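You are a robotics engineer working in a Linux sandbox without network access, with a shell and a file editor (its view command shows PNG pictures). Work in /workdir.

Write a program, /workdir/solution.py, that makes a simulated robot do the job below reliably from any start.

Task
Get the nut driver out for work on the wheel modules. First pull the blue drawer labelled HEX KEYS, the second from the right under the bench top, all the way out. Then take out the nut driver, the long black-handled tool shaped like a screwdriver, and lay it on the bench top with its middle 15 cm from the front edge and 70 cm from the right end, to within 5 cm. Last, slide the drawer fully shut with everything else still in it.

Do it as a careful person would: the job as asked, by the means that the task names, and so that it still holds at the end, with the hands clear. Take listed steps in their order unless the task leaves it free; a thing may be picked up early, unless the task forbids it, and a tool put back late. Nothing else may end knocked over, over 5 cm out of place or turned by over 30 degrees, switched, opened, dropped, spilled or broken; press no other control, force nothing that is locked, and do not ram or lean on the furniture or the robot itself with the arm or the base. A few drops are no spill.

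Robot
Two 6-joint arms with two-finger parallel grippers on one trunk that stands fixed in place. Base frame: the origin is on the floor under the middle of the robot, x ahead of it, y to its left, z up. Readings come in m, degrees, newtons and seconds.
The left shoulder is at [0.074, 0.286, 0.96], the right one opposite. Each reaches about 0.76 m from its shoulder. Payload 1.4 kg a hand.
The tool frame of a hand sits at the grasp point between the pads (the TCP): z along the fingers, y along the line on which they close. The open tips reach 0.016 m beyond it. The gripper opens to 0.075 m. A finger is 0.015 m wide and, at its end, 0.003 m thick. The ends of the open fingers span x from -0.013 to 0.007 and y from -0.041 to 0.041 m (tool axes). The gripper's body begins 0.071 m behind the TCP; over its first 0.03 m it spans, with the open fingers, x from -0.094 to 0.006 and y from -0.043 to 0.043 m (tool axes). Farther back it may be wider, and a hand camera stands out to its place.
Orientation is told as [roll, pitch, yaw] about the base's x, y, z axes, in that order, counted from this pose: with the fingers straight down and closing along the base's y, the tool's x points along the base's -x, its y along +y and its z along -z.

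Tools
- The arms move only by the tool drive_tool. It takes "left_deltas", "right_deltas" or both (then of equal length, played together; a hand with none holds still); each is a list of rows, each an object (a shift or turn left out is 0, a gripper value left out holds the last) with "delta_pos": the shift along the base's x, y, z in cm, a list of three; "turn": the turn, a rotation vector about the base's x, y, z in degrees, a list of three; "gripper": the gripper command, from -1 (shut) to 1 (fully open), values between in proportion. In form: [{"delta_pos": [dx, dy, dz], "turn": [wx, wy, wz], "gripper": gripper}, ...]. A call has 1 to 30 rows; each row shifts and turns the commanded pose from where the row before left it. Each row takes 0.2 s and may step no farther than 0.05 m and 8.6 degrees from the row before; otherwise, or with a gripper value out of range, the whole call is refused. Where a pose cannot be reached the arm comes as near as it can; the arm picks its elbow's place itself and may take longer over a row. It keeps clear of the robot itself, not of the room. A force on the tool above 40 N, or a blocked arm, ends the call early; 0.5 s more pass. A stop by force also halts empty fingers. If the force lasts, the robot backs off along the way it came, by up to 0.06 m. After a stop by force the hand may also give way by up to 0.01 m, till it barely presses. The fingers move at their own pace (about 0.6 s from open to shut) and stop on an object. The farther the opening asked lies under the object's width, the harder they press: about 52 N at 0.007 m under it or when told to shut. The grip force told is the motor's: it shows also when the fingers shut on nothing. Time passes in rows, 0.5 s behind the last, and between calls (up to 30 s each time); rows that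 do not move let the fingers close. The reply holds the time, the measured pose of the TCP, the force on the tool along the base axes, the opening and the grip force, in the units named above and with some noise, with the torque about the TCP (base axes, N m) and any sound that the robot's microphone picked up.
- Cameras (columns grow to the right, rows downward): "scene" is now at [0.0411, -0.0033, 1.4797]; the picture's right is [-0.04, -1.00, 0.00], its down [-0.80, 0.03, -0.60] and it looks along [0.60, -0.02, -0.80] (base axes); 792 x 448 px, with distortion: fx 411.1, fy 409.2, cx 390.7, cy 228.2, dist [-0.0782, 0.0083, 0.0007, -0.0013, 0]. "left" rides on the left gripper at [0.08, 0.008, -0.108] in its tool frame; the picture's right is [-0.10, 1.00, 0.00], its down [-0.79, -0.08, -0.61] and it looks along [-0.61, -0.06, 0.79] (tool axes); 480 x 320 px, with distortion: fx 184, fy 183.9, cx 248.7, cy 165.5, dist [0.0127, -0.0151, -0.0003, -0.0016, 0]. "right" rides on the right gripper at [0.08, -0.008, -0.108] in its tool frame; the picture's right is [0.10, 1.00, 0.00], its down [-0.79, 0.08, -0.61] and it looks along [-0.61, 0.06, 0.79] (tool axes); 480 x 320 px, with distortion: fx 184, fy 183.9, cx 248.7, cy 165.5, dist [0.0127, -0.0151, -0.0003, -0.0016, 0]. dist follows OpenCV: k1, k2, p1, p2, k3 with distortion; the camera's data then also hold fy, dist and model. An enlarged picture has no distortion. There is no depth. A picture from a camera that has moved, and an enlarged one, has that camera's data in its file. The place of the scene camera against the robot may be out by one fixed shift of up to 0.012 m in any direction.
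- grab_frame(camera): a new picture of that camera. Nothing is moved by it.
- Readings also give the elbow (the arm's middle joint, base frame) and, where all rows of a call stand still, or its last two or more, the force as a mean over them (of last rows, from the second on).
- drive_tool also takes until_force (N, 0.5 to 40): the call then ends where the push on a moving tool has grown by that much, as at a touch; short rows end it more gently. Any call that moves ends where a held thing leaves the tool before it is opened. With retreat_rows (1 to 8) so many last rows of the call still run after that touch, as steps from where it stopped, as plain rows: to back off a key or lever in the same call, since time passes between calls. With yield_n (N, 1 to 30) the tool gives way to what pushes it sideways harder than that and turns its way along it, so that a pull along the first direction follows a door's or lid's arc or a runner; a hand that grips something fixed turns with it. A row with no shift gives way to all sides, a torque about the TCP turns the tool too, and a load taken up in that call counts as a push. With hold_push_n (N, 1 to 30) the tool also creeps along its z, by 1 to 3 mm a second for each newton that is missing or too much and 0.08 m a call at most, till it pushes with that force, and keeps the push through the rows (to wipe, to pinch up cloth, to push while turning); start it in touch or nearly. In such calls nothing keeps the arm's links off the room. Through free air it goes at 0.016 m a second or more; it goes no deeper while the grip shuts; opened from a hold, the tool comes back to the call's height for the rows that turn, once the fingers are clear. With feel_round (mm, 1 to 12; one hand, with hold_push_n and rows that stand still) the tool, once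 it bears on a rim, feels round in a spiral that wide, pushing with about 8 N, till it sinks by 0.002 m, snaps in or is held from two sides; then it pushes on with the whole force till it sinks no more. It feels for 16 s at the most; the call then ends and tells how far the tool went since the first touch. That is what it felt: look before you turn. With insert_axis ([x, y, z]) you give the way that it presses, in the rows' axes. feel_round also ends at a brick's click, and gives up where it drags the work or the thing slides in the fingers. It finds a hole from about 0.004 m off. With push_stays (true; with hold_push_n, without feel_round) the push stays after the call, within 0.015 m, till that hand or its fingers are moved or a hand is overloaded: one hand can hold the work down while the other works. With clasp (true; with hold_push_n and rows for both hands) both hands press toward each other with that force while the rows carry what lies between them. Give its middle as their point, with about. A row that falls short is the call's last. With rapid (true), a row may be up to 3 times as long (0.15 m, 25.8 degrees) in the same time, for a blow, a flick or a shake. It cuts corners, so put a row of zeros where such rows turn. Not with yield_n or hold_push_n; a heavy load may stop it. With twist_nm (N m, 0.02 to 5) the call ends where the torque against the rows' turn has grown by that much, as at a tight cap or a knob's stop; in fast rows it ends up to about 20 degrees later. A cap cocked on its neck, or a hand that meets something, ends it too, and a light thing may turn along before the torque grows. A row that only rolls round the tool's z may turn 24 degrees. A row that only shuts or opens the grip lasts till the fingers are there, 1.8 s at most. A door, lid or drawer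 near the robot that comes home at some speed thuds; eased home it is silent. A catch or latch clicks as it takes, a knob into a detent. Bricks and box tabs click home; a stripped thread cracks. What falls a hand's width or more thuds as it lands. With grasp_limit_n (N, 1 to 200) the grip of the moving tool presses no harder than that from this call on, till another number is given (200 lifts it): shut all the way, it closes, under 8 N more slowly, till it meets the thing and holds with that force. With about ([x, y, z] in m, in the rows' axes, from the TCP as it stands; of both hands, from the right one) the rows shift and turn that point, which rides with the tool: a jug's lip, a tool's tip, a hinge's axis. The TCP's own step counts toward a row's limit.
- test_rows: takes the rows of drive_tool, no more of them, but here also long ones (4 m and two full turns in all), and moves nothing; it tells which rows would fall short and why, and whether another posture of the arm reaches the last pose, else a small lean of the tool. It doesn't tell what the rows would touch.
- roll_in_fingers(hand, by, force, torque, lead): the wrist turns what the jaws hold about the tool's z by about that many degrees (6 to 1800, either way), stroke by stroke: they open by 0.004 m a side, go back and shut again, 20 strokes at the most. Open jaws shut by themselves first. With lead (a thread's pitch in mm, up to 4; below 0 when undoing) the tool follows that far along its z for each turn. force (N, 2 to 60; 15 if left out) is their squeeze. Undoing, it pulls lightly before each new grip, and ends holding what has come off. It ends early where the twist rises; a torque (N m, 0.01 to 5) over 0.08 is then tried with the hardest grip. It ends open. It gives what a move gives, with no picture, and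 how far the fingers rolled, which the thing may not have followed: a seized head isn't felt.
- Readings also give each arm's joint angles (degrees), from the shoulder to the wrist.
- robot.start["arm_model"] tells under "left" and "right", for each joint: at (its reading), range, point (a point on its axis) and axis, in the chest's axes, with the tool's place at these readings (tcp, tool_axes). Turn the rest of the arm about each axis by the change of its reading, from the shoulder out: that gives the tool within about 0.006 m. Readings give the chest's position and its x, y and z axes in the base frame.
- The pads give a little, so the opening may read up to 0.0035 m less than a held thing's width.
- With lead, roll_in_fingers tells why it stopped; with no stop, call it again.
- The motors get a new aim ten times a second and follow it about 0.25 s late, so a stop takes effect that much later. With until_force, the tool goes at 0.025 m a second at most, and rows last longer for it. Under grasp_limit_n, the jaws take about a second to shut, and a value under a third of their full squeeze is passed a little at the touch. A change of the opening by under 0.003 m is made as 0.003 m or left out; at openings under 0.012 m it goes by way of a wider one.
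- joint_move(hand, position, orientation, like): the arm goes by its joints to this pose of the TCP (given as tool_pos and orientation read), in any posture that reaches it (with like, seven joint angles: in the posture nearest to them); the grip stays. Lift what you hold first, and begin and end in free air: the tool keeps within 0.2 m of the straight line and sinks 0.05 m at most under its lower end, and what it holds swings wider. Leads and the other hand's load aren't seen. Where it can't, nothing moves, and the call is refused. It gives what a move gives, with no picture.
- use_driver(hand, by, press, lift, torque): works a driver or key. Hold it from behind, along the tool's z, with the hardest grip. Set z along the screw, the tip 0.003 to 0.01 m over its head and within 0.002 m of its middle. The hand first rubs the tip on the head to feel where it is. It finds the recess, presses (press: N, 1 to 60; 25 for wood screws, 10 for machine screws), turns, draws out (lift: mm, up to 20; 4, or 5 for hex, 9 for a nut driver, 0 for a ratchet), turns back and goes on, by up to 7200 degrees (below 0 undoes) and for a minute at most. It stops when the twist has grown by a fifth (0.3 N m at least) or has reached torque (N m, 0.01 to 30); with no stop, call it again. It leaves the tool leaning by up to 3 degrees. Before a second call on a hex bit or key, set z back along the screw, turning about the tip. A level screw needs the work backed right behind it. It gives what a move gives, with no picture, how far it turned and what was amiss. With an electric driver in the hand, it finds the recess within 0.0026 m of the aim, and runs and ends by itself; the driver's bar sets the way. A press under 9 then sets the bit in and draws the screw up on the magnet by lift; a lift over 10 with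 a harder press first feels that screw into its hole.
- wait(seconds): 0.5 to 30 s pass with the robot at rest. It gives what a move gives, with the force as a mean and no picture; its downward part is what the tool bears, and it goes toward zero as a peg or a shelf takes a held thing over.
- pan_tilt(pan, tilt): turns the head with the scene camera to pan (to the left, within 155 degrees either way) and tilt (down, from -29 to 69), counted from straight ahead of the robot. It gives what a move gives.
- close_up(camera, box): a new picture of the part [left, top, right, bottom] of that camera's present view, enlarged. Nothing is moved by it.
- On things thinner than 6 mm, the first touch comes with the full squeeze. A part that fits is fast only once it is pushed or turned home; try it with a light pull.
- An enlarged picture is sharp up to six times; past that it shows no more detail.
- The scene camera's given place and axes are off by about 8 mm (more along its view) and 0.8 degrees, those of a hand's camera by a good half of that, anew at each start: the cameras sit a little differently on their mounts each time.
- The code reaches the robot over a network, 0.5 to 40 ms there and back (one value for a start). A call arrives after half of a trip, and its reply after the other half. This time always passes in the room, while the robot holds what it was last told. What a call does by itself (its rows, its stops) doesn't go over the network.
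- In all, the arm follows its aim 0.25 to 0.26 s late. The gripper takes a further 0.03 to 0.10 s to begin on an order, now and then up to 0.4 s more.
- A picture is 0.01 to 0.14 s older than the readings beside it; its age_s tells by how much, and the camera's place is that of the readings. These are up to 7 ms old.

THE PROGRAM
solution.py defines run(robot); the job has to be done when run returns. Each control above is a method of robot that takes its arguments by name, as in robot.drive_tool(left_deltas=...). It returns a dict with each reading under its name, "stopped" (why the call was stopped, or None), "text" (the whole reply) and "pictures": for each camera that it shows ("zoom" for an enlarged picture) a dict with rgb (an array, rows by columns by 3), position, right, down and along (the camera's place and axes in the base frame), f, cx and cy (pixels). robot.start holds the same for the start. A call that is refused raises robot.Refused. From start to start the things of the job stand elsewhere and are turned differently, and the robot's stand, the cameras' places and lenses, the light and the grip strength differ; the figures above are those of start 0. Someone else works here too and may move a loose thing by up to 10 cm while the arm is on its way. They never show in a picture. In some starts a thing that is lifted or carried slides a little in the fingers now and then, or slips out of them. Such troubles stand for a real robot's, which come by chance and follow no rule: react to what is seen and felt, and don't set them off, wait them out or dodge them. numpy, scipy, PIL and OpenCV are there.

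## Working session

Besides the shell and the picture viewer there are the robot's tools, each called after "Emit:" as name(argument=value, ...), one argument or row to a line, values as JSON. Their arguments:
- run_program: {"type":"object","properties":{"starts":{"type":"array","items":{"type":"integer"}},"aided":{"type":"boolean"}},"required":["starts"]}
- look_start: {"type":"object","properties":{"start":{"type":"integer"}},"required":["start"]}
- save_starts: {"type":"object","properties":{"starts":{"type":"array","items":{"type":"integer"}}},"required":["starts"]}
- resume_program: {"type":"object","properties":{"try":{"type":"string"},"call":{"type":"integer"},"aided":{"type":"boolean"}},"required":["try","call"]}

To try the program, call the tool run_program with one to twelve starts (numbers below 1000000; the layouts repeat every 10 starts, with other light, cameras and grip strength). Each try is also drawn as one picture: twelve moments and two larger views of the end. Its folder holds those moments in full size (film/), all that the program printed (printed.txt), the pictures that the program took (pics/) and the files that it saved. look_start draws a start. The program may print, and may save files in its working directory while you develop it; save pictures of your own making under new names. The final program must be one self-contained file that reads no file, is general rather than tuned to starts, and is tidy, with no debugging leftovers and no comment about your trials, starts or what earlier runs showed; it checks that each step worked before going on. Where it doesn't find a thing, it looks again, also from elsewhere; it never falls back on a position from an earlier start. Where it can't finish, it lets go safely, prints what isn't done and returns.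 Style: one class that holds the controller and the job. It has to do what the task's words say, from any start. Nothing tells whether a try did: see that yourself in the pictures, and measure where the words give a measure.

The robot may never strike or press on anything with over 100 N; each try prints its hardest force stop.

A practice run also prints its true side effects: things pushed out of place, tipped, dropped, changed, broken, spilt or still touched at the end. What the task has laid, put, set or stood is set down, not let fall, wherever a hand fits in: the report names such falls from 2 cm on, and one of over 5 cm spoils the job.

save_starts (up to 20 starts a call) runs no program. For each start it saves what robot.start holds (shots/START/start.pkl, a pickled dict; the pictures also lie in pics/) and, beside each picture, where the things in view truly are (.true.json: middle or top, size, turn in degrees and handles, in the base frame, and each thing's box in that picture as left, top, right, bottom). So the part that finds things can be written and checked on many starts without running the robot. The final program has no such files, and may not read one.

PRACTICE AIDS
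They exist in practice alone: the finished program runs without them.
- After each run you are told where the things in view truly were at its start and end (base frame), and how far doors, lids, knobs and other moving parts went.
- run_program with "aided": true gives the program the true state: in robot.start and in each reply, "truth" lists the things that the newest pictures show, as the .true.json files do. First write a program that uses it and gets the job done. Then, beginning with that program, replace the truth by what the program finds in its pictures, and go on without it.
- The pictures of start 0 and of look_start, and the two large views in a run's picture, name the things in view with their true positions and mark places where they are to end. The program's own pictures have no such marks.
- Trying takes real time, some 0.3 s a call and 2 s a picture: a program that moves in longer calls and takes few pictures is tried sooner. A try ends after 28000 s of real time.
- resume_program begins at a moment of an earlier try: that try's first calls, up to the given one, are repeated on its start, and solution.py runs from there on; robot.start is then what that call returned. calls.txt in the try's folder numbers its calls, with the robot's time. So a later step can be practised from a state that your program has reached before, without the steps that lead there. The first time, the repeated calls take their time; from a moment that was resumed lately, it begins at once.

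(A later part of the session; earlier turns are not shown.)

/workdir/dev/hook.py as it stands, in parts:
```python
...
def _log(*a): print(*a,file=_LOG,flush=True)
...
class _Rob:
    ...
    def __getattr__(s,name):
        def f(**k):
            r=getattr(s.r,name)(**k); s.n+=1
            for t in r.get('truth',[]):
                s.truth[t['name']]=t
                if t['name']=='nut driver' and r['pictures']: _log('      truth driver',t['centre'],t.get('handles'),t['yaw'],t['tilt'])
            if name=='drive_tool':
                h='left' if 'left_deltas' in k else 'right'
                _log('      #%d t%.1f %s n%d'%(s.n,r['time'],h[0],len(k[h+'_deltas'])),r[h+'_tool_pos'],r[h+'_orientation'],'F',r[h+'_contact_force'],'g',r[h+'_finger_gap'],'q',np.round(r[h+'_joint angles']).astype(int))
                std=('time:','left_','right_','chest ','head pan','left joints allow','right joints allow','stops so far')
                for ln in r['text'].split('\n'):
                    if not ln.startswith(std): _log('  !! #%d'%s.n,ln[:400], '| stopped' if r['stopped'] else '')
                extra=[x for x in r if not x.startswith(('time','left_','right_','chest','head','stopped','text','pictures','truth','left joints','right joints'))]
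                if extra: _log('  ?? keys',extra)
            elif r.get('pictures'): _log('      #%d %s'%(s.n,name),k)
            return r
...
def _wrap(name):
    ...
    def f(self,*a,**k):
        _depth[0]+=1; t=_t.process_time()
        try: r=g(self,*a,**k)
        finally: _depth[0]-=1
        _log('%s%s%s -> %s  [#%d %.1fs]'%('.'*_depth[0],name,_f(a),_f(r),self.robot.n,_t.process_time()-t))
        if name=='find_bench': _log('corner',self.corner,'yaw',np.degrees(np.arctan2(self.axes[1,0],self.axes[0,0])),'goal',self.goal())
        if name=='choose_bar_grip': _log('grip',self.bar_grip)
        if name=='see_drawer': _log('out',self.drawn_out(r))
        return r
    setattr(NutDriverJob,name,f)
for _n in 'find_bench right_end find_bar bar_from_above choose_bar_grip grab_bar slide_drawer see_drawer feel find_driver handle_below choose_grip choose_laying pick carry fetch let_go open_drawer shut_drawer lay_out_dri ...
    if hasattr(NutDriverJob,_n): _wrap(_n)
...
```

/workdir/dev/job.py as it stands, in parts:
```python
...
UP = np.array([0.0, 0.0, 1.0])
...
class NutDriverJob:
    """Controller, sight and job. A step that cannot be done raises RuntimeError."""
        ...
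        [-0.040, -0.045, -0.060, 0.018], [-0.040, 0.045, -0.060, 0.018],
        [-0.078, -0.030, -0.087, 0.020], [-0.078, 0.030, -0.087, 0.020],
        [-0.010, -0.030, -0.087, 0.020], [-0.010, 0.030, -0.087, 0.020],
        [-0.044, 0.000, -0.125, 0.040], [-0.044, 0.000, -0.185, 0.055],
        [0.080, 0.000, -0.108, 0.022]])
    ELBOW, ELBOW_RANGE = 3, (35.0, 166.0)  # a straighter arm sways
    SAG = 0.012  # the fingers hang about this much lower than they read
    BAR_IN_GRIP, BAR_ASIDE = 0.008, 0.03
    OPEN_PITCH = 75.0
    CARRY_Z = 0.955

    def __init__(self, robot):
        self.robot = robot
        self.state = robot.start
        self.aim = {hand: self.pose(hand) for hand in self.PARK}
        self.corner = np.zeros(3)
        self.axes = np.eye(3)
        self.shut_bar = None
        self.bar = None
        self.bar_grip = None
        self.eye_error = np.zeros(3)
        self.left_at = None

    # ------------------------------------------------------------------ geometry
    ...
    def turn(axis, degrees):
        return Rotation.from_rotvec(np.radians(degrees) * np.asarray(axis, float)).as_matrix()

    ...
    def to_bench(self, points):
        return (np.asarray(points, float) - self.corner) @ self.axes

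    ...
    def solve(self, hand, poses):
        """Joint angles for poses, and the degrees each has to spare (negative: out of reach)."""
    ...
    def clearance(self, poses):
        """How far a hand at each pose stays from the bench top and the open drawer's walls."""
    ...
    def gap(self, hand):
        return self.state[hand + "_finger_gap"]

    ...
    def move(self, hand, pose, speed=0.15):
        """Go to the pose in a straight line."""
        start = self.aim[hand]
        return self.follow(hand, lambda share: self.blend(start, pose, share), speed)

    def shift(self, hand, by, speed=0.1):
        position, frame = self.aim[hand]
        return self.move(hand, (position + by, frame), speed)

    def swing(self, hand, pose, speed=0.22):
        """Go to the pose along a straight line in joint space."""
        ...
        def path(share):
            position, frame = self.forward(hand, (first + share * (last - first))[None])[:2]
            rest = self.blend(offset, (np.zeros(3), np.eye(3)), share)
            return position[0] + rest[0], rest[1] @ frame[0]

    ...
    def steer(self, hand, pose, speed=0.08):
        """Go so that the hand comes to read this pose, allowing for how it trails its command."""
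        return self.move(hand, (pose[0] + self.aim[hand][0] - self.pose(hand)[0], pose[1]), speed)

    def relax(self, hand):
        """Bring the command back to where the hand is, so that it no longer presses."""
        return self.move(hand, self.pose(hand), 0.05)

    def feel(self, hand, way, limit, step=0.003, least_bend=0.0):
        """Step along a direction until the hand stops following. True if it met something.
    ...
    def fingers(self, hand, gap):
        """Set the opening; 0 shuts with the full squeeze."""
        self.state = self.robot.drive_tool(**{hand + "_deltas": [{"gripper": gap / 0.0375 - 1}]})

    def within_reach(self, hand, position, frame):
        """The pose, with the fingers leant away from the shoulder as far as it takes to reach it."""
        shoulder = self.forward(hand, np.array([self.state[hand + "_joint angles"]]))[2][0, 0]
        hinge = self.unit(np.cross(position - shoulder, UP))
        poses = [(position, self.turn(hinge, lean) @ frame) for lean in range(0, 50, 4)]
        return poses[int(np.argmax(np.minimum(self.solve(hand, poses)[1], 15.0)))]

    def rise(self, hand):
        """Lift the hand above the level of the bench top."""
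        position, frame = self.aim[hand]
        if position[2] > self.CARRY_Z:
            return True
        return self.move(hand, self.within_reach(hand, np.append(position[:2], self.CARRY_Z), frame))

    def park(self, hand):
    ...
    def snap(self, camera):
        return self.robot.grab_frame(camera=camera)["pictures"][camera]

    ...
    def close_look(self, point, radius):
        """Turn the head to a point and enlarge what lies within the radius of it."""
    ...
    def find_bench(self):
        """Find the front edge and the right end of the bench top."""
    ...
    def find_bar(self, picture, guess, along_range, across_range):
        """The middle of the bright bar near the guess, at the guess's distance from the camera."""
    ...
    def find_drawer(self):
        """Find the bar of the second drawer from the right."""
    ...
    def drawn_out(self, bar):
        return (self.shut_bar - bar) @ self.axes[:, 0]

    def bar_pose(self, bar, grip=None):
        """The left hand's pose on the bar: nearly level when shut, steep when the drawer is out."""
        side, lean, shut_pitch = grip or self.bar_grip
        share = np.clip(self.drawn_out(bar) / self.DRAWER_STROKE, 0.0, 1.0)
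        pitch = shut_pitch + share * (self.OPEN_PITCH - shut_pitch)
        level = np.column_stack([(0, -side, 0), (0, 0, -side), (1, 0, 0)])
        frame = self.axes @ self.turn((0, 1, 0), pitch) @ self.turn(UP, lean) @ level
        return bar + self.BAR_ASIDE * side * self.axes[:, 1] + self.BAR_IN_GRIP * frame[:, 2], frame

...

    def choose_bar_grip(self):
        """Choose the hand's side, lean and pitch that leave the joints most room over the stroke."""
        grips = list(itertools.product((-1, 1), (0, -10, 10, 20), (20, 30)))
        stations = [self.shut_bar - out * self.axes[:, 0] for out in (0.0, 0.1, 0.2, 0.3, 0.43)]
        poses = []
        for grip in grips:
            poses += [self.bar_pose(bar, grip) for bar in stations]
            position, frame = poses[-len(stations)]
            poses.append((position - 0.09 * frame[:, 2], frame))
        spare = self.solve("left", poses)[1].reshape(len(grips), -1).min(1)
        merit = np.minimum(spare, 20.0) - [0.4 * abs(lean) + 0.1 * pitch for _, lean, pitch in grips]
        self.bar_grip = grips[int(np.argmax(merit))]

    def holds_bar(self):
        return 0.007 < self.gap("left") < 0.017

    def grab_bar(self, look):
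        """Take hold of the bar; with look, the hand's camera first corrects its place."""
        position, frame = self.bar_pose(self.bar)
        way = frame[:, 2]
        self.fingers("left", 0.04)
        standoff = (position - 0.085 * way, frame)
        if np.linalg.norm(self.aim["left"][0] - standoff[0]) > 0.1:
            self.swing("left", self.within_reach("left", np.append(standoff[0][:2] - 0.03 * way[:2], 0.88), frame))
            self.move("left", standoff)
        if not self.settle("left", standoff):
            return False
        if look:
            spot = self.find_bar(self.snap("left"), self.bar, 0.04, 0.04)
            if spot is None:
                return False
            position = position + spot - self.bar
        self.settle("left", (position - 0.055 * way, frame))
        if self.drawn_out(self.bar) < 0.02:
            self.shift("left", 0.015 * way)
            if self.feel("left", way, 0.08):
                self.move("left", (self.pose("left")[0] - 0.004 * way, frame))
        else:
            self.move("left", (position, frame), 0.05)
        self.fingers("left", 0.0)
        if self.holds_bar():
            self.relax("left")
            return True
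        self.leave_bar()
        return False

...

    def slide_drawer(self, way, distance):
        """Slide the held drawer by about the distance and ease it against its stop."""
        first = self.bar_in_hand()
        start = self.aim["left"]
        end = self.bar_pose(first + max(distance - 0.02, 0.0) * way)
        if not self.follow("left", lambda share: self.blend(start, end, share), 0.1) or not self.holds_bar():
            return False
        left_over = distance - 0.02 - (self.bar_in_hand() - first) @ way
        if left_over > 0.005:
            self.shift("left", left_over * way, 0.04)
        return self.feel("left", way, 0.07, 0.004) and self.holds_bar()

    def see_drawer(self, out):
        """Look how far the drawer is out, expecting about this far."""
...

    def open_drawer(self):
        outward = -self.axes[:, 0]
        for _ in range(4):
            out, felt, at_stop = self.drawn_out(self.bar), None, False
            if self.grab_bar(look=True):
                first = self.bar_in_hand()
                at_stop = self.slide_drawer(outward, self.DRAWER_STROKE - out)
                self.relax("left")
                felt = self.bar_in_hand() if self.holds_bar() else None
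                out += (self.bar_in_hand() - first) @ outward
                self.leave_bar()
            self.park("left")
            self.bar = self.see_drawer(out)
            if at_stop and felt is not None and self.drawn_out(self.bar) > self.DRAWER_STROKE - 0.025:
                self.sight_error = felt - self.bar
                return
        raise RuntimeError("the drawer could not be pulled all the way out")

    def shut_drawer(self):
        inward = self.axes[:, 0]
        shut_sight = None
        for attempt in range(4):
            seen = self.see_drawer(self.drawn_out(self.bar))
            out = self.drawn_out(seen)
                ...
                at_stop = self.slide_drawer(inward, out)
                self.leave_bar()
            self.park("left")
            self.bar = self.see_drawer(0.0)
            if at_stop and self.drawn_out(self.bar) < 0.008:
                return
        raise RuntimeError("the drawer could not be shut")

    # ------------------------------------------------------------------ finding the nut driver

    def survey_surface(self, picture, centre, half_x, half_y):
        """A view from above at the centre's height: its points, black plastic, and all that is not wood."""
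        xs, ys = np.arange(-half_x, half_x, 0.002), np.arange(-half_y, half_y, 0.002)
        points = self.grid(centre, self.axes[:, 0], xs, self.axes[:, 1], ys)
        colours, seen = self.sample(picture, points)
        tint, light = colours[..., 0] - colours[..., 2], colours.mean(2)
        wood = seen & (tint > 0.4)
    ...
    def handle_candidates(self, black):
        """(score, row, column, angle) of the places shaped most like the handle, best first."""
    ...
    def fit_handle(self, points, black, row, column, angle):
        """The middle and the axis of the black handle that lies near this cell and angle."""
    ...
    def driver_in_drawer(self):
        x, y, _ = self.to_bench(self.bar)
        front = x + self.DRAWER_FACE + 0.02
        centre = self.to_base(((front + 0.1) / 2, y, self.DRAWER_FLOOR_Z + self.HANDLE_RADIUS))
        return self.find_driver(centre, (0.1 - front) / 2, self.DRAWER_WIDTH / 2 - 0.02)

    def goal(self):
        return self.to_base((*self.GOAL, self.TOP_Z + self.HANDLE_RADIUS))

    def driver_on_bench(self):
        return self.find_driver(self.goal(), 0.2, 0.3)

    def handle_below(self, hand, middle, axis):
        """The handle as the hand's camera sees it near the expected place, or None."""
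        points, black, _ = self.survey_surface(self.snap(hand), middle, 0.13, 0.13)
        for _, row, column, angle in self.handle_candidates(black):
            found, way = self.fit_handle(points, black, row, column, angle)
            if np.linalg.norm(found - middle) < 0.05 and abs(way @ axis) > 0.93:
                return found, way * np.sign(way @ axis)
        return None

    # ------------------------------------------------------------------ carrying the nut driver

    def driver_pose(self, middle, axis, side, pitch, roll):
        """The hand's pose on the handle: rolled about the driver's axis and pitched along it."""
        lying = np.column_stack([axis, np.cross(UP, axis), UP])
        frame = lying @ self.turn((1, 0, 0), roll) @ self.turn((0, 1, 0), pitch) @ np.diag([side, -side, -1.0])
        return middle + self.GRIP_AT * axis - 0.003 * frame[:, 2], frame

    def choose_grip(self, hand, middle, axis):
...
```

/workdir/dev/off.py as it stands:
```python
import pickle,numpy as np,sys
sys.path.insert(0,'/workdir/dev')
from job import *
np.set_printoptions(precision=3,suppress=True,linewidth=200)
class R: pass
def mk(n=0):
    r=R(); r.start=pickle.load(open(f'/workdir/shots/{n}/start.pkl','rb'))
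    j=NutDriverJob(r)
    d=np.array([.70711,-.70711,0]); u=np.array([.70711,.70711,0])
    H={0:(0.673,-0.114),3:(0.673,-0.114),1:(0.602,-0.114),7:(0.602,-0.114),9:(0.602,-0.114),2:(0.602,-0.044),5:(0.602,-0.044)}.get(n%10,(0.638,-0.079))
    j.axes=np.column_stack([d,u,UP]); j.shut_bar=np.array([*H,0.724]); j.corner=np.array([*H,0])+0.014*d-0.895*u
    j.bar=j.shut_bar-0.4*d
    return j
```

```bash
cd /workdir; cat > dev/ed.py <<'E'
P='/workdir/dev/job.py'
s=open(P).read()
def rep(a,b,n=1):
    global s
    assert s.count(a)>=1,a
    assert n==0 or s.count(a)==n,(s.count(a),a)
    s=s.replace(a,b)
def cut(start,end,new):
    global s
    i=s.index(start); k=s.index(end,i) if end else len(s)
    s=s[:i]+new+s[k:]
def save(): open(P,'w').write(s)
E
python3 - <<'E'
import sys; sys.path.insert(0,'dev')
from ed import *
rep("OPEN_PITCH = 75.0","OPEN_PITCH = 68.0")
rep("(0, -10, 10, 20), (20, 30)","(0, 10), (20, 30)")
rep("        self.left_at = None\n","")
cut("        return bar + self.BAR_ASIDE","    def choose_bar_grip",'''        aside = self.BAR_ASIDE * side * self.axes[:, 1]
        return bar + aside + self.SAG * UP + self.BAR_IN_GRIP * frame[:, 2], frame

    def bar_in_hand(self):
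        position, frame = self.pose("left")
        aside = self.BAR_ASIDE * self.bar_grip[0] * self.axes[:, 1]
        return position - aside - self.SAG * UP - self.BAR_IN_GRIP * frame[:, 2]

''')
cut("    def grab_bar(self","    def slide_drawer",'''    def stand_off_bar(self, pose, gap):
        """Bring the hand, opened to the gap, from above to a place short of this pose."""
        position, frame = pose
        standoff = position - 0.085 * frame[:, 2]
        above = np.append(standoff[:2] - 0.03 * frame[:2, 2], 0.89)
        self.fingers("left", gap)
        return self.swing("left", self.within_reach("left", above, frame)) and self.move("left", (standoff, frame))

    def grab_bar(self):
        """Take hold of the bar, steering by the hand's camera and feeling for the drawer's face."""
        position, frame = self.bar_pose(self.bar)
        level = self.drawn_out(self.bar) < 0.1
        if not self.stand_off_bar((position, frame), 0.056 if level else 0.04):
            return False
        guess = self.bar + self.SAG * UP
        spot = self.find_bar(self.snap("left"), guess, 0.04, 0.04)
        if spot is None:
            return False
        self.steer("left", (position + spot - guess - 0.035 * frame[:, 2], frame))
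        self.feel("left", frame[:, 2], 0.07 if level else 0.036, least_bend=self.ELBOW_RANGE[0])
        self.fingers("left", 0.0)
        return self.holds_bar()

    def grab_bar_again(self, pose):
        """Take hold of the bar at the pose in which the hand let go of it."""
        position, frame = pose
        if not (self.stand_off_bar(pose, 0.04) and self.steer("left", (position - 0.03 * frame[:, 2], frame))):
            return False
        self.steer("left", pose, 0.04)
        self.fingers("left", 0.0)
        return self.holds_bar()

    def leave_bar(self):
        """Let go of the bar and park. The pose in which the hand held it, or None."""
        self.relax("left")
        held = self.pose("left") if self.holds_bar() else None
        self.fingers("left", 0.04)
        self.shift("left", -0.06 * self.aim["left"][1][:, 2] + 0.005 * UP)
        self.park("left")
        return held

''')
cut("    def open_drawer(self","    # ------------------------------------------------------------------ finding the nut",'''    def open_drawer(self):
        for _ in range(4):
            at_stop = self.grab_bar() and self.slide_drawer(
                -self.axes[:, 0], self.DRAWER_STROKE - self.drawn_out(self.bar))
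            self.last_hold = self.leave_bar()
            self.bar = self.see_drawer(self.DRAWER_STROKE)
            if at_stop and self.drawn_out(self.bar) > self.DRAWER_STROKE - 0.025:
                return
        raise RuntimeError("the drawer could not be pulled all the way out")

    def shut_drawer(self):
        left_at, self.bar = self.bar, self.see_drawer(self.DRAWER_STROKE)
        unmoved = self.last_hold is not None and np.linalg.norm(self.bar - left_at) < 0.006
        for attempt in range(4):
            holding = self.grab_bar_again(self.last_hold) if unmoved and not attempt else self.grab_bar()
            at_stop = holding and self.slide_drawer(self.axes[:, 0], self.drawn_out(self.bar))
            self.leave_bar()
            self.bar = self.see_drawer(0.0)
            if at_stop and self.drawn_out(self.bar) < 0.006:
                return
        raise RuntimeError("the drawer could not be shut")

''')
rep("        self.bar_grip = None\n","        self.bar_grip = None\n        self.last_hold = None\n")
cut("    def handle_below(self","    # ------------------------------------------------------------------ carrying",'''    def handle_below(self, hand, middle, axis, tolerance):
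        """The handle as the hand's camera sees it near the expected place, or None."""
        points, black, _ = self.survey_surface(self.snap(hand), middle, 0.13, 0.13)
        for _, row, column, angle in self.handle_candidates(black):
            found, way = self.fit_handle(points, black, row, column, angle)
            if np.linalg.norm(found - middle) < tolerance and abs(way @ axis) > 0.93:
                return found, way * np.sign(way @ axis)
        return None

''')
cut("    def driver_pose(self",None,'''    def driver_pose(self, point, axis, side, pitch, roll):
        """The hand's pose on this point of the handle: rolled about its axis and pitched along it."""
        lying = np.column_stack([axis, np.cross(UP, axis), UP])
        frame = lying @ self.turn((1, 0, 0), roll) @ self.turn((0, 1, 0), pitch) @ np.diag([side, -side, -1.0])
        return point + self.SAG * UP - 0.006 * frame[:, 2], frame

    def choose_grip(self, hand, middle, axis):
        """The most upright grip that the arm reaches with the hand clear of the furniture."""
        grips = list(itertools.product((-1, 1), (0, -10, 10, -20, 20, -30, 30), range(-40, 41, 5)))
        poses = [self.driver_pose(middle + self.GRIP_AT * axis, axis, *grip) for grip in grips]
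        hovers = [(position - self.HOVERS[0] * frame[:, 2], frame) for position, frame in poses]
        aboves = [(position + 0.06 * UP, frame) for position, frame in hovers]
        spare = self.solve(hand, poses + hovers)[1].reshape(2, -1).min(0)
        room = self.clearance(poses + hovers + aboves).reshape(3, -1).min(0)
        merit = (np.minimum(spare, 22.0) + 1000 * np.minimum(room, 0.03) * (middle[2] < self.TOP_Z)
                 - [0.4 * abs(pitch) + 0.8 * abs(roll) for _, pitch, roll in grips])
        merit[(spare < 0.0) | (room < -0.003)] = -np.inf
        return grips[int(np.argmax(merit))] if np.isfinite(merit.max()) else None

    def choose_laying(self, hand, grip, spot):
        """The driver's axis and the hand's roll for laying its middle on the spot, clear of other things."""
        side, pitch, grip_roll = grip
        points, _, other = self.survey_surface(self.close_look(spot, 0.25), spot, 0.2, 0.2)
        taken = points[cv2.morphologyEx(np.uint8(other), cv2.MORPH_OPEN, np.ones((3, 3), np.uint8)) > 0]
        layings, poses, costs = [], [], []
        for heading in range(0, 360, 15):
            axis = self.turn(UP, heading) @ self.axes[:, 0]
            middle = spot - self.MIDDLE * axis
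            beyond = np.clip((taken - middle) @ axis, self.BUTT, self.TIP)[:, None] * axis
            free = np.linalg.norm(taken - middle - beyond, axis=1).min(initial=0.05)
            for roll in range(-35, 36, 5):
                layings.append((axis, roll))
                poses.append(self.driver_pose(middle + self.GRIP_AT * axis, axis, side, pitch, roll))
                costs.append(0.5 * abs(roll) + 0.3 * abs(roll - grip_roll) - 600 * free)
        hovers = [(position + 0.06 * UP, frame) for position, frame in poses]
        spare = self.solve(hand, poses + hovers)[1].reshape(2, -1).min(0)
        merit = np.where(spare > 0.0, np.minimum(spare, 22.0) - costs, -np.inf)
        return layings[int(np.argmax(merit))] if np.isfinite(merit.max()) else None

    def holds_driver(self, hand):
        return 0.018 < self.gap(hand) < 0.04

    def sight_handle(self, hand, middle, axis, grip):
        """Come down over the handle and find it with the hand's camera; None if it is not there.

        The hand leans otherwise than it reads, which displaces a sighting in proportion to its
        height. Two sightings are therefore extrapolated to the handle's own level.
        """
        sightings = []
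        for height, tolerance in zip(self.HOVERS, (0.06, 0.025)):
            position, frame = self.driver_pose(middle + self.GRIP_AT * axis, axis, *grip)
            hover = position - height * frame[:, 2]
            if not sightings:
                above = np.append(hover[:2], max(hover[2] + 0.03, self.CARRY_Z))
                self.swing(hand, self.within_reach(hand, above, frame))
            if not self.move(hand, (hover, frame)):
                return None
            seen = self.handle_below(hand, middle + self.SAG * UP, axis, tolerance)
            if seen is None:
                return None
            middle, axis = seen[0] - self.SAG * UP, seen[1]
            sightings.append(middle)
        high, low = self.HOVERS
        return middle + (middle - sightings[0]) * low / (high - low), axis

    def pick(self, hand, middle, axis, grip):
        """Grip the handle. Its middle and its axis as the arm then reads them, or None."""
        self.fingers(hand, 0.075)
        seen = self.sight_handle(hand, middle, axis, grip)
        if seen is None:
            return None
        middle, axis = seen
        position, frame = self.driver_pose(middle + self.GRIP_AT * axis, axis, *grip)
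        self.fingers(hand, 0.054)
        self.steer(hand, (position - 0.022 * frame[:, 2], frame), 0.05)
        self.feel(hand, frame[:, 2], 0.05)
        between = self.pose(hand)[0] + 0.006 * frame[:, 2]
        seen = self.handle_below(hand, between - self.GRIP_AT * axis, axis, 0.035)
        if seen is not None:
            self.fingers(hand, 0.0)
        return seen if self.holds_driver(hand) else None

    def carry(self, hand, middle, axis, pose):
        """Lift the held driver clear of the bench's edge and set it down. False if that failed."""
        self.shift(hand, 0.05 * UP, 0.06)
        ends = self.to_bench([middle + self.BUTT * axis, middle + self.TIP * axis])
        overhang = ends[:, 0].max() + 0.04
        if middle[2] < self.TOP_UNDER_Z and overhang > 0 and self.holds_driver(hand):
            self.shift(hand, -overhang * self.axes[:, 0])
        position, frame = pose
        for step in (lambda: self.rise(hand), lambda: self.swing(hand, (position + 0.06 * UP, frame), 0.18),
                     lambda: self.move(hand, (position + 0.022 * UP, frame), 0.06),
                     lambda: self.feel(hand, -UP, 0.06)):
            if not (self.holds_driver(hand) and step()):
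                return False
        self.relax(hand)
        return self.holds_driver(hand)

    def let_go(self, hand):
        """Lower whatever is still held until it rests, then open and draw the hand away."""
        if self.gap(hand) > 0.003 and self.state[hand + "_finger_force"] > 10:
            self.feel(hand, -UP, 0.3, 0.005)
            self.relax(hand)
        self.release(hand)

    def release(self, hand):
        self.fingers(hand, 0.07 if self.pose(hand)[0][2] > self.TOP_Z else 0.054)
        self.shift(hand, -0.045 * self.aim[hand][1][:, 2] + 0.012 * UP)
        self.park(hand)

    def fetch(self, middle, axis):
        """One go at bringing the driver to its place. True if it was set down there."""
        hand = "right"
        grip = self.choose_grip(hand, middle, axis)
        laying = grip and self.choose_laying(hand, grip, self.goal())
        if not laying:
            raise RuntimeError("the nut driver or its place is out of reach")
        gripped = self.pick(hand, middle, axis, grip)
        if gripped:
            arm_offset = (gripped[0] - middle) * (1, 1, 0)
            spot = self.goal() + arm_offset * (np.linalg.norm(arm_offset) < 0.03)
            position, frame = self.pose(hand)
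            held_at = (position + 0.006 * frame[:, 2] - gripped[0]) @ gripped[1]
            new_axis, roll = laying
            pose = self.driver_pose(spot + (held_at - self.MIDDLE) * new_axis, new_axis, *grip[:2], roll)
            if self.carry(hand, *gripped, pose):
                self.release(hand)
                return True
        self.let_go(hand)
        return False

    def lay_out_driver(self):
        set_down = False
        for attempt in range(8):
            driver = self.driver_on_bench() if attempt else None
            if driver and set_down and np.linalg.norm(driver[0] + self.MIDDLE * driver[1] - self.goal()) < 0.03:
                return
            driver = driver or self.driver_in_drawer()
            if driver:
                set_down = self.fetch(*driver)
        raise RuntimeError("the nut driver could not be laid in its place")

    # ------------------------------------------------------------------ the job

    def run(self):
        for hand in self.PARK:
            self.park(hand)
        self.find_bench()
        self.find_drawer()
        self.choose_bar_grip()
        self.open_drawer()
        self.lay_out_driver()
        self.shut_drawer()
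        print("Done.")


def run(robot):
    NutDriverJob(robot).run()
''')
rep("    CARRY_Z = 0.955\n","    HOVERS = (0.1, 0.045)\n    CARRY_Z = 0.955\n")
save()
h=open('dev/hook.py').read()
h=h.replace("""                extra=[x for x in r if not x.startswith(('time','left_','right_','chest','head','stopped','text','pictures','truth','left joints','right joints'))]
                if extra: _log('  ?? keys',extra)
""","").replace("grab_bar slide_drawer","grab_bar grab_bar_again sight_handle slide_drawer").replace("if name=='find_bench': _log('corner'","if name in ('find_bench','find_drawer'): _log('eye',self.eye_error,'corner'").replace("'find_bench right_end","'find_bench find_drawer right_end")
open('dev/hook.py','w').write(h)
E
python3 - <<'E'
import sys; sys.path.insert(0,'/workdir/dev')
from off import *
for n in (0,1,2,4):
  j=mk(n); d=j.axes[:,0]; u=j.axes[:,1]
  for sgn in (1,-1):
   for du in (-0.02,0.04,0.08):
    c=j.bar+0.24*d+du*u; c[2]=0.704; m=c-0.06*sgn*d
    g=j.choose_grip('right',m,sgn*d)
    if g: 
        P=j.driver_pose(m+0.01*sgn*d,sgn*d,*g); q,s=j.solve('right',[P]); print(n,sgn,du,g,np.round(q[0]),j.clearance([P]))
    else: print(n,sgn,du,None)
E
cat dev/job.py dev/hook.py > solution.py
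```

```text
0 1 -0.02 (1, 0, 10) [ 40.  70.   0.  54.  45.  89. -95.] [0.033]
0 1 0.04 (1, 0, 25) [ 40.  72.   0.  55.  28.  88. -95.] [0.029]
0 1 0.08 (1, 0, 40) [ 40.  73.   0.  61.   5.  87. -94.] [0.028]
0 -1 -0.02 (1, 10, -20) [22. 69.  0. 58. 30. 92. 68.] [0.043]
0 -1 0.04 (1, 10, -35) [23. 74.  0. 56. 14. 87. 72.] [0.043]
0 -1 0.08 (-1, 10, -40) [ 33.  79.   0.  51.   9.  92. -99.] [0.043]
1 1 -0.02 (1, 0, 0) [ 45.  67.   0.  60.  53.  90. -90.] [0.036]
1 1 0.04 (-1, 0, 15) [35. 69.  0. 58. 38. 88. 81.] [0.043]
1 1 0.08 (-1, 0, 25) [36. 71.  0. 58. 26. 86. 82.] [0.039]
1 -1 -0.02 (-1, 10, 0) [ 37.  69.   0.  58.  51. 100. -98.] [0.043]
1 -1 0.04 (-1, 10, -15) [ 37.  70.   0.  59.  35.  98. -97.] [0.043]
1 -1 0.08 (-1, 10, -25) [ 38.  72.   0.  57.  24.  97. -97.] [0.043]
2 1 -0.02 (-1, 0, 10) [41. 70.  0. 55. 45. 89. 86.] [0.045]
2 1 0.04 (-1, 0, 25) [41. 72.  0. 56. 27. 88. 86.] [0.039]
2 1 0.08 (-1, 0, 35) [41. 76.  0. 53. 16. 88. 87.] [0.033]
2 -1 -0.02 (-1, 10, -10) [ 43.  71.   0.  55.  43. 100. -92.] [0.043]
2 -1 0.04 (-1, 10, -25) [ 43.  74.   0.  54.  27.  99. -92.] [0.043]
2 -1 0.08 (-1, 10, -40) [ 43.  76.   0.  59.   5.  99. -92.] [0.043]
4 1 -0.02 (1, 0, 10) [ 45.  70.   0.  56.  45.  90. -90.] [0.033]
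4 1 0.04 (1, 0, 25) [ 45.  72.   0.  56.  27.  90. -90.] [0.029]
4 1 0.08 (-1, 0, 40) [36. 75.  0. 59.  7. 84. 83.] [0.03]
4 -1 -0.02 (-1, 10, -10) [ 37.  73.   0.  52.  44.  99. -98.] [0.043]
4 -1 0.04 (-1, 10, -30) [ 37.  72.   0.  61.  16.  96. -97.] [0.043]
4 -1 0.08 (-1, 10, -40) [ 38.  77.   0.  56.   6.  95. -96.] [0.043]
```

Emit:
run_program(
  starts=[0,1,2],
  aided=true,
)

```text
start 0: the program ran to its end; ended at 167 s after 115 calls; force stops 2, the hardest at 40 N; side effects: none; picture: runs/010_start0/film.png
truly, at the start (base frame, m): hex key drawer middle [0.849, -0.29, 0.71], slid to 0.0 (shut 0.0, open 0.4); workbench right end top [0.46, -0.629, 0.86], turned -135.0 degrees; flanged bearing middle [0.516, -0.7, 0.864], turned -55.0 degrees; flanged bearing middle [0.495, -0.742, 0.864], turned -35.0 degrees; spur gear middle [0.583, -0.654, 0.866], turned 173.0 degrees; wiring drawer middle [0.471, -0.668, 0.71], slid to 0.0 (shut 0.0, open 0.4); square tube middle [0.446, -0.848, 0.873], turned -133.0 degrees
truly, at the end (base frame, m): hex key drawer middle [0.849, -0.29, 0.71], slid to 0.0002 (shut 0.0, open 0.4); nut driver middle [0.645, -0.357, 0.875], turned 60.0 degrees; flanged bearing middle [0.516, -0.7, 0.864], turned -55.0 degrees; flanged bearing middle [0.495, -0.742, 0.864], turned -35.0 degrees; spur gear middle [0.583, -0.654, 0.866], turned 173.0 degrees; wiring drawer middle [0.471, -0.668, 0.71], slid to 0.0 (shut 0.0, open 0.4); square tube middle [0.446, -0.848, 0.873], turned -133.0 degrees
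truly, parts that move: hex key drawer slides from 0 (shut) to 400 (open) mm: 0 at the start, 0 to 400 on the way, 0.2 at the end; wiring drawer slides from 0 (shut) to 400 (open) mm: 0 at the start, 0 to 0 on the way, 0 at the end
Done.

start 1: the program ran to its end; ended at 197 s after 157 calls; force stops 1, the hardest at 40 N; side effects: none; picture: runs/010_start1/film.png
truly, at the start (base frame, m): hex key drawer middle [0.778, -0.29, 0.71], slid to 0.0 (shut 0.0, open 0.4); workbench right end top [0.389, -0.629, 0.86], turned -135.0 degrees
truly, at the end (base frame, m): hex key drawer middle [0.778, -0.29, 0.71], slid to 0.0003 (shut 0.0, open 0.4); nut driver middle [0.57, -0.372, 0.875], turned 66.0 degrees; workbench right end top [0.389, -0.629, 0.86], turned -135.0 degrees; flanged bearing middle [0.446, -0.7, 0.864], turned -55.0 degrees; flanged bearing middle [0.424, -0.742, 0.864], turned -35.0 degrees; spur gear middle [0.513, -0.654, 0.866], turned 173.0 degrees; wiring drawer middle [0.4, -0.668, 0.71], slid to 0.0 (shut 0.0, open 0.4); big spur gear middle [0.594, -0.601, 0.866], turned 9.0 degrees; square tube middle [0.375, -0.848, 0.873], turned -133.0 degrees; wash tub middle [0.516, -0.792, 0.895], turned -135.0 degrees
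truly, parts that move: hex key drawer slides from 0 (shut) to 400 (open) mm: 0 at the start, 0 to 400 on the way, 0.3 at the end; wiring drawer slides from 0 (shut) to 400 (open) mm: 0 at the start, 0 to 0 on the way, 0 at the end; module four wheel turns from 0 (shut) to 360 (open) degrees: -0 at the start, -0 to -0 on the way, -0 at the end; module four steering fork turns from 0 (shut) to 360 (open) degrees: 42 at the start, 42 to 42 on the way, 42 at the end
Done.

start 2: the program ran to its end; ended at 170 s after 133 calls; force stops 1, the hardest at 40 N; side effects: none; picture: runs/010_start2/film.png
truly, at the start (base frame, m): hex key drawer middle [0.778, -0.219, 0.71], slid to 0.0 (shut 0.0, open 0.4); workbench right end top [0.389, -0.559, 0.86], turned -135.0 degrees; flanged bearing middle [0.446, -0.629, 0.864], turned -55.0 degrees; flanged bearing middle [0.424, -0.672, 0.864], turned -35.0 degrees; spur gear middle [0.513, -0.583, 0.866], turned 173.0 degrees; square tube middle [0.375, -0.778, 0.873], turned -133.0 degrees; wiring drawer middle [0.4, -0.598, 0.71], slid to 0.0 (shut 0.0, open 0.4); big spur gear middle [0.594, -0.53, 0.866], turned 9.0 degrees; wash tub middle [0.516, -0.721, 0.895], turned -135.0 degrees; grease brush middle [0.64, -0.584, 0.864], turned -132.0 degrees
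truly, at the end (base frame, m): hex key drawer middle [0.778, -0.219, 0.71], slid to 0.0001 (shut 0.0, open 0.4); nut driver middle [0.595, -0.288, 0.875], turned 90.0 degrees; workbench right end top [0.389, -0.559, 0.86], turned -135.0 degrees; flanged bearing middle [0.446, -0.629, 0.864], turned -55.0 degrees; flanged bearing middle [0.424, -0.672, 0.864], turned -35.0 degrees; spur gear middle [0.513, -0.583, 0.866], turned 173.0 degrees; square tube middle [0.375, -0.778, 0.873], turned -133.0 degrees; wiring drawer middle [0.4, -0.598, 0.71], slid to 0.0 (shut 0.0, open 0.4); wash tub middle [0.516, -0.721, 0.895], turned -135.0 degrees; big spur gear middle [0.594, -0.53, 0.866], turned 9.0 degrees; grease brush middle [0.64, -0.584, 0.864], turned -132.0 degrees
truly, parts that move: hex key drawer slides from 0 (shut) to 400 (open) mm: 0 at the start, 0 to 400 on the way, 0.1 at the end; wiring drawer slides from 0 (shut) to 400 (open) mm: 0 at the start, 0 to 0 on the way, 0 at the end; module four wheel turns from 0 (shut) to 360 (open) degrees: -0 at the start, -0 to -0 on the way, -0 at the end; module four steering fork turns from 0 (shut) to 360 (open) degrees: 42 at the start, 42 to 42 on the way, 42 at the end
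Done.
```

```bash
cd /workdir; for n in 0 1 2; do echo == $n; grep -v "^      #" runs/010_start$n/log.txt | grep -v "right_end\|park\|find_bar\|bar_from\|truth driver" | cut -c1-210; done
```

```text
== 0
find_bench() -> None  [#12 1.5s]
eye [0. 0. 0.] corner [ 0.051 -0.743  0.   ] yaw -44.64330635013976 goal [ 0.65  -0.351  0.875]
find_drawer() -> None  [#16 0.5s]
eye [0.   0.   0.03] corner [ 0.053 -0.775  0.   ] yaw -44.64330635013976 goal [ 0.652 -0.382  0.875]
choose_bar_grip() -> None  [#16 0.1s]
grip (-1, 0, 20)
..feel(left,[ 0.669 -0.66  -0.342],0.070) -> False  [#31 0.1s]
.grab_bar() -> True  [#32 0.5s]
  !! #42 stopped in row 1 (left hand): the force on the tool passed its limit at 40 N (the readings are from after the stop); the commanded pose is now the measured one | stopped
..feel(left,[-0.711  0.703 -0.   ],0.070,0.004) -> True  [#42 0.1s]
.slide_drawer([-0.711  0.703 -0.   ],0.400) -> True  [#42 0.2s]
.see_drawer(0.400) -> [0.386 0.165 0.724]  [#49 0.2s]
out 0.40228946840749524
open_drawer() -> None  [#49 1.1s]
.find_driver([ 0.592 -0.038  0.704],0.235,0.230) -> ([0.496 0.03  0.704],[ 0.695 -0.719 -0.   ])  [#51 1.0s]
..choose_grip(right,[0.496 0.03  0.704],[ 0.695 -0.719 -0.   ]) -> (-1,0,15)  [#51 0.3s]
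..choose_laying(right,(-1,0,15),[ 0.652 -0.382  0.875]) -> ([0.495 0.869 0.   ],-35)  [#53 0.5s]
....handle_below(right,[0.496 0.03  0.716],[ 0.695 -0.719 -0.   ],0.060) -> ([0.498 0.04  0.716],[ 0.697 -0.717  0.   ])  [#57 0.2s]
....handle_below(right,[0.498 0.04  0.716],[ 0.697 -0.717  0.   ],0.025) -> ([0.49  0.044 0.716],[ 0.711 -0.703  0.   ])  [#59 0.2s]
...sight_handle(right,[0.496 0.03  0.704],[ 0.695 -0.719 -0.   ],(-1,0,15)) -> ([0.483 0.047 0.704],[ 0.711 -0.703  0.   ])  [#59 0.7s]
...feel(right,[ 0.182  0.184 -0.966],0.050) -> True  [#72 0.1s]
...handle_below(right,[0.485 0.052 0.711],[ 0.711 -0.703  0.   ],0.035) -> ([0.488 0.043 0.711],[ 0.794 -0.608  0.   ])  [#73 0.2s]
..pick(right,[0.496 0.03  0.704],[ 0.695 -0.719 -0.   ],(-1,0,15)) -> ([0.488 0.043 0.711],[ 0.794 -0.608  0.   ])  [#74 1.0s]
...feel(right,[-0. -0. -1.],0.060) -> True  [#86 0.0s]
..carry(right,[0.488 0.043 0.711],[ 0.794 -0.608  0.   ],([ 0.612 -0.418  0.892],z[ 0.5  -0.28 -0.82])) -> True  [#87 0.3s]
.fetch([0.496 0.03  0.704],[ 0.695 -0.719 -0.   ]) -> True  [#91 2.5s]
.find_driver([ 0.652 -0.382  0.875],0.200,0.300) -> ([ 0.618 -0.42   0.875],[0.396 0.918 0.   ])  [#93 0.8s]
lay_out_driver() -> None  [#93 4.3s]
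.see_drawer(0.400) -> [0.386 0.165 0.724]  [#95 0.2s]
out 0.4022894262286783
.grab_bar_again(([0.357 0.134 0.726],z[ 0.33 -0.35 -0.88])) -> True  [#101 0.3s]
  !! #107 stopped in row 1 (left hand): the force on the tool passed its limit at 40 N (the readings are from after the stop); the commanded pose is now the measured one | stopped
..feel(left,[ 0.711 -0.703  0.   ],0.070,0.004) -> True  [#107 0.0s]
.slide_drawer([ 0.711 -0.703  0.   ],0.402) -> True  [#107 0.1s]
.see_drawer(0.000) -> [ 0.674 -0.116  0.724]  [#115 0.2s]
out -0.0003347207171024583
shut_drawer() -> None  [#115 1.0s]
== 1
find_bench() -> None  [#6 0.5s]
eye [0. 0. 0.] corner [-0.013 -0.772  0.   ] yaw -44.52028464666014 goal [ 0.585 -0.378  0.875]
find_drawer() -> None  [#10 0.4s]
eye [ 0.     0.    -0.011] corner [-0.012 -0.76   0.   ] yaw -44.52028464666014 goal [ 0.585 -0.366  0.875]
choose_bar_grip() -> None  [#10 0.1s]
grip (1, 0, 20)
..feel(left,[ 0.67  -0.659 -0.342],0.070) -> True  [#28 0.1s]
.grab_bar() -> True  [#29 0.4s]
..feel(left,[-0.713  0.701 -0.   ],0.070,0.004) -> True  [#40 0.1s]
.slide_drawer([-0.713  0.701 -0.   ],0.400) -> True  [#40 0.2s]
.see_drawer(0.400) -> [0.327 0.173 0.724]  [#47 0.2s]
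out 0.4
open_drawer() -> None  [#47 1.1s]
.find_driver([ 0.529 -0.025  0.704],0.229,0.230) -> ([ 0.533 -0.051  0.704],[-0.774  0.633  0.   ])  [#49 0.9s]
..choose_grip(right,[ 0.533 -0.051  0.704],[-0.774  0.633  0.   ]) -> (1,10,-10)  [#49 0.6s]
..choose_laying(right,(1,10,-10),[ 0.585 -0.366  0.875]) -> ([0.251 0.968 0.   ],-20)  [#51 0.6s]
....handle_below(right,[ 0.533 -0.051  0.716],[-0.774  0.633  0.   ],0.060) -> ([ 0.513 -0.047  0.716],[-0.705  0.709  0.   ])  [#55 0.2s]
....handle_below(right,[ 0.513 -0.047  0.716],[-0.705  0.709  0.   ],0.025) -> ([ 0.517 -0.048  0.716],[-0.677  0.736 -0.   ])  [#57 0.2s]
...sight_handle(right,[ 0.533 -0.051  0.704],[-0.774  0.633  0.   ],(1,10,-10)) -> ([ 0.52  -0.049  0.704],[-0.677  0.736 -0.   ])  [#57 0.6s]
...feel(right,[ 0.243 -0.012 -0.97 ],0.050) -> True  [#72 0.1s]
...handle_below(right,[ 0.521 -0.046  0.704],[-0.677  0.736 -0.   ],0.035) -> None  [#73 0.1s]
..pick(right,[ 0.533 -0.051  0.704],[-0.774  0.633  0.   ],(1,10,-10)) -> None  [#73 0.9s]
..let_go(right) -> None  [#77 0.3s]
.fetch([ 0.533 -0.051  0.704],[-0.774  0.633  0.   ]) -> False  [#77 2.4s]
.find_driver([ 0.585 -0.366  0.875],0.200,0.300) -> None  [#79 0.7s]
.find_driver([ 0.529 -0.025  0.704],0.229,0.230) -> ([ 0.533 -0.051  0.704],[-0.768  0.641  0.   ])  [#81 0.8s]
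..choose_grip(right,[ 0.533 -0.051  0.704],[-0.768  0.641  0.   ]) -> (-1,10,0)  [#81 0.3s]
..choose_laying(right,(-1,10,0),[ 0.585 -0.366  0.875]) -> ([0.493 0.87  0.   ],-25)  [#83 0.8s]
....handle_below(right,[ 0.533 -0.051  0.716],[-0.768  0.641  0.   ],0.060) -> ([ 0.522 -0.066  0.716],[-0.661  0.751 -0.   ])  [#87 0.1s]
....handle_below(right,[ 0.522 -0.066  0.716],[-0.661  0.751 -0.   ],0.025) -> ([ 0.519 -0.065  0.716],[-0.62   0.785 -0.   ])  [#89 0.2s]
...sight_handle(right,[ 0.533 -0.051  0.704],[-0.768  0.641  0.   ],(-1,10,0)) -> ([ 0.518 -0.065  0.704],[-0.62   0.785 -0.   ])  [#89 0.5s]
...feel(right,[ 0.108 -0.136 -0.985],0.050) -> True  [#107 0.1s]
...handle_below(right,[ 0.519 -0.067  0.697],[-0.62   0.785 -0.   ],0.035) -> ([ 0.521 -0.066  0.697],[-0.596  0.803 -0.   ])  [#108 0.2s]
..pick(right,[ 0.533 -0.051  0.704],[-0.768  0.641  0.   ],(-1,10,0)) -> ([ 0.521 -0.066  0.697],[-0.596  0.803 -0.   ])  [#109 0.8s]
...feel(right,[-0. -0. -1.],0.060) -> True  [#127 0.1s]
..carry(right,[ 0.521 -0.066  0.697],[-0.596  0.803 -0.   ],([ 0.547 -0.422  0.892],z[ 0.28 -0.36 -0.89])) -> True  [#128 0.3s]
.fetch([ 0.533 -0.051  0.704],[-0.768  0.641  0.   ]) -> True  [#132 2.5s]
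.find_driver([ 0.585 -0.366  0.875],0.200,0.300) -> ([ 0.549 -0.429  0.875],[0.315 0.949 0.   ])  [#134 0.6s]
lay_out_driver() -> None  [#134 7.9s]
.see_drawer(0.400) -> [0.327 0.173 0.724]  [#136 0.2s]
out 0.4
.grab_bar_again(([0.342 0.189 0.719],z[ 0.35 -0.36 -0.86])) -> True  [#142 0.2s]
  !! #149 heard: thud 
  !! #150 stopped in row 1 (left hand): the force on the tool passed its limit at 40 N (the readings are from after the stop); the commanded pose is now the measured one | stopped
..feel(left,[ 0.713 -0.701  0.   ],0.070,0.004) -> True  [#150 0.0s]
.slide_drawer([ 0.713 -0.701  0.   ],0.400) -> True  [#150 0.1s]
.see_drawer(0.000) -> [ 0.601 -0.119  0.724]  [#157 0.2s]
out 8.416011581602254e-18
shut_drawer() -> None  [#157 1.0s]
== 2
find_bench() -> None  [#12 1.6s]
eye [0. 0. 0.] corner [-0.011 -0.695  0.   ] yaw -44.65521449318405 goal [ 0.588 -0.302  0.875]
find_drawer() -> None  [#16 0.4s]
eye [ 0.     0.    -0.004] corner [-0.011 -0.691  0.   ] yaw -44.65521449318405 goal [ 0.588 -0.298  0.875]
choose_bar_grip() -> None  [#16 0.1s]
grip (1, 0, 20)
..feel(left,[ 0.668 -0.66  -0.342],0.070) -> True  [#34 0.1s]
.grab_bar() -> True  [#35 0.4s]
..feel(left,[-0.711  0.703 -0.   ],0.070,0.004) -> True  [#46 0.1s]
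.slide_drawer([-0.711  0.703 -0.   ],0.400) -> True  [#46 0.1s]
.see_drawer(0.400) -> [0.319 0.238 0.724]  [#53 0.1s]
out 0.40197201765252916
open_drawer() -> None  [#53 1.1s]
.find_driver([0.523 0.037 0.704],0.232,0.230) -> ([ 0.529 -0.002  0.704],[-0.742  0.671  0.   ])  [#55 1.1s]
..choose_grip(right,[ 0.529 -0.002  0.704],[-0.742  0.671  0.   ]) -> (-1,10,-10)  [#55 0.5s]
..choose_laying(right,(-1,10,-10),[ 0.588 -0.298  0.875]) -> ([-0.006  1.     0.   ],-20)  [#57 0.7s]
....handle_below(right,[ 0.529 -0.002  0.716],[-0.742  0.671  0.   ],0.060) -> ([ 0.527 -0.002  0.716],[-0.728  0.686  0.   ])  [#61 0.2s]
....handle_below(right,[ 0.527 -0.002  0.716],[-0.728  0.686  0.   ],0.025) -> ([ 0.529 -0.001  0.716],[-0.716  0.698  0.   ])  [#63 0.1s]
...sight_handle(right,[ 0.529 -0.002  0.704],[-0.742  0.671  0.   ],(-1,10,-10)) -> ([0.531 0.    0.704],[-0.716  0.698  0.   ])  [#63 0.6s]
...feel(right,[ 0.244  0.001 -0.97 ],0.050) -> True  [#80 0.1s]
...handle_below(right,[0.536 0.003 0.702],[-0.716  0.698  0.   ],0.035) -> ([ 0.538 -0.006  0.702],[-0.725  0.689  0.   ])  [#81 0.2s]
..pick(right,[ 0.529 -0.002  0.704],[-0.742  0.671  0.   ],(-1,10,-10)) -> ([ 0.538 -0.006  0.702],[-0.725  0.689  0.   ])  [#82 0.9s]
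...feel(right,[-0. -0. -1.],0.060) -> True  [#101 0.1s]
..carry(right,[ 0.538 -0.006  0.702],[-0.725  0.689  0.   ],([ 0.594 -0.345  0.893],z[ 0.34 -0.17 -0.93])) -> True  [#102 0.4s]
.fetch([ 0.529 -0.002  0.704],[-0.742  0.671  0.   ]) -> True  [#106 2.8s]
.find_driver([ 0.588 -0.298  0.875],0.200,0.300) -> ([ 0.601 -0.351  0.875],[-0.116  0.993  0.   ])  [#108 0.9s]
lay_out_driver() -> None  [#108 4.8s]
.see_drawer(0.400) -> [0.319 0.238 0.724]  [#110 0.2s]
out 0.4019720420502856
.grab_bar_again(([0.351 0.268 0.722],z[ 0.37 -0.33 -0.87])) -> True  [#116 0.3s]
  !! #124 heard: thud 
  !! #126 stopped in row 1 (left hand): the force on the tool passed its limit at 40 N (the readings are from after the stop); the commanded pose is now the measured one | stopped
..feel(left,[ 0.711 -0.703  0.   ],0.070,0.004) -> True  [#126 0.0s]
.slide_drawer([ 0.711 -0.703  0.   ],0.402) -> True  [#126 0.1s]
.see_drawer(0.000) -> [ 0.607 -0.043  0.724]  [#133 0.2s]
out 9.753848955490657e-17
shut_drawer() -> None  [#133 1.0s]
```

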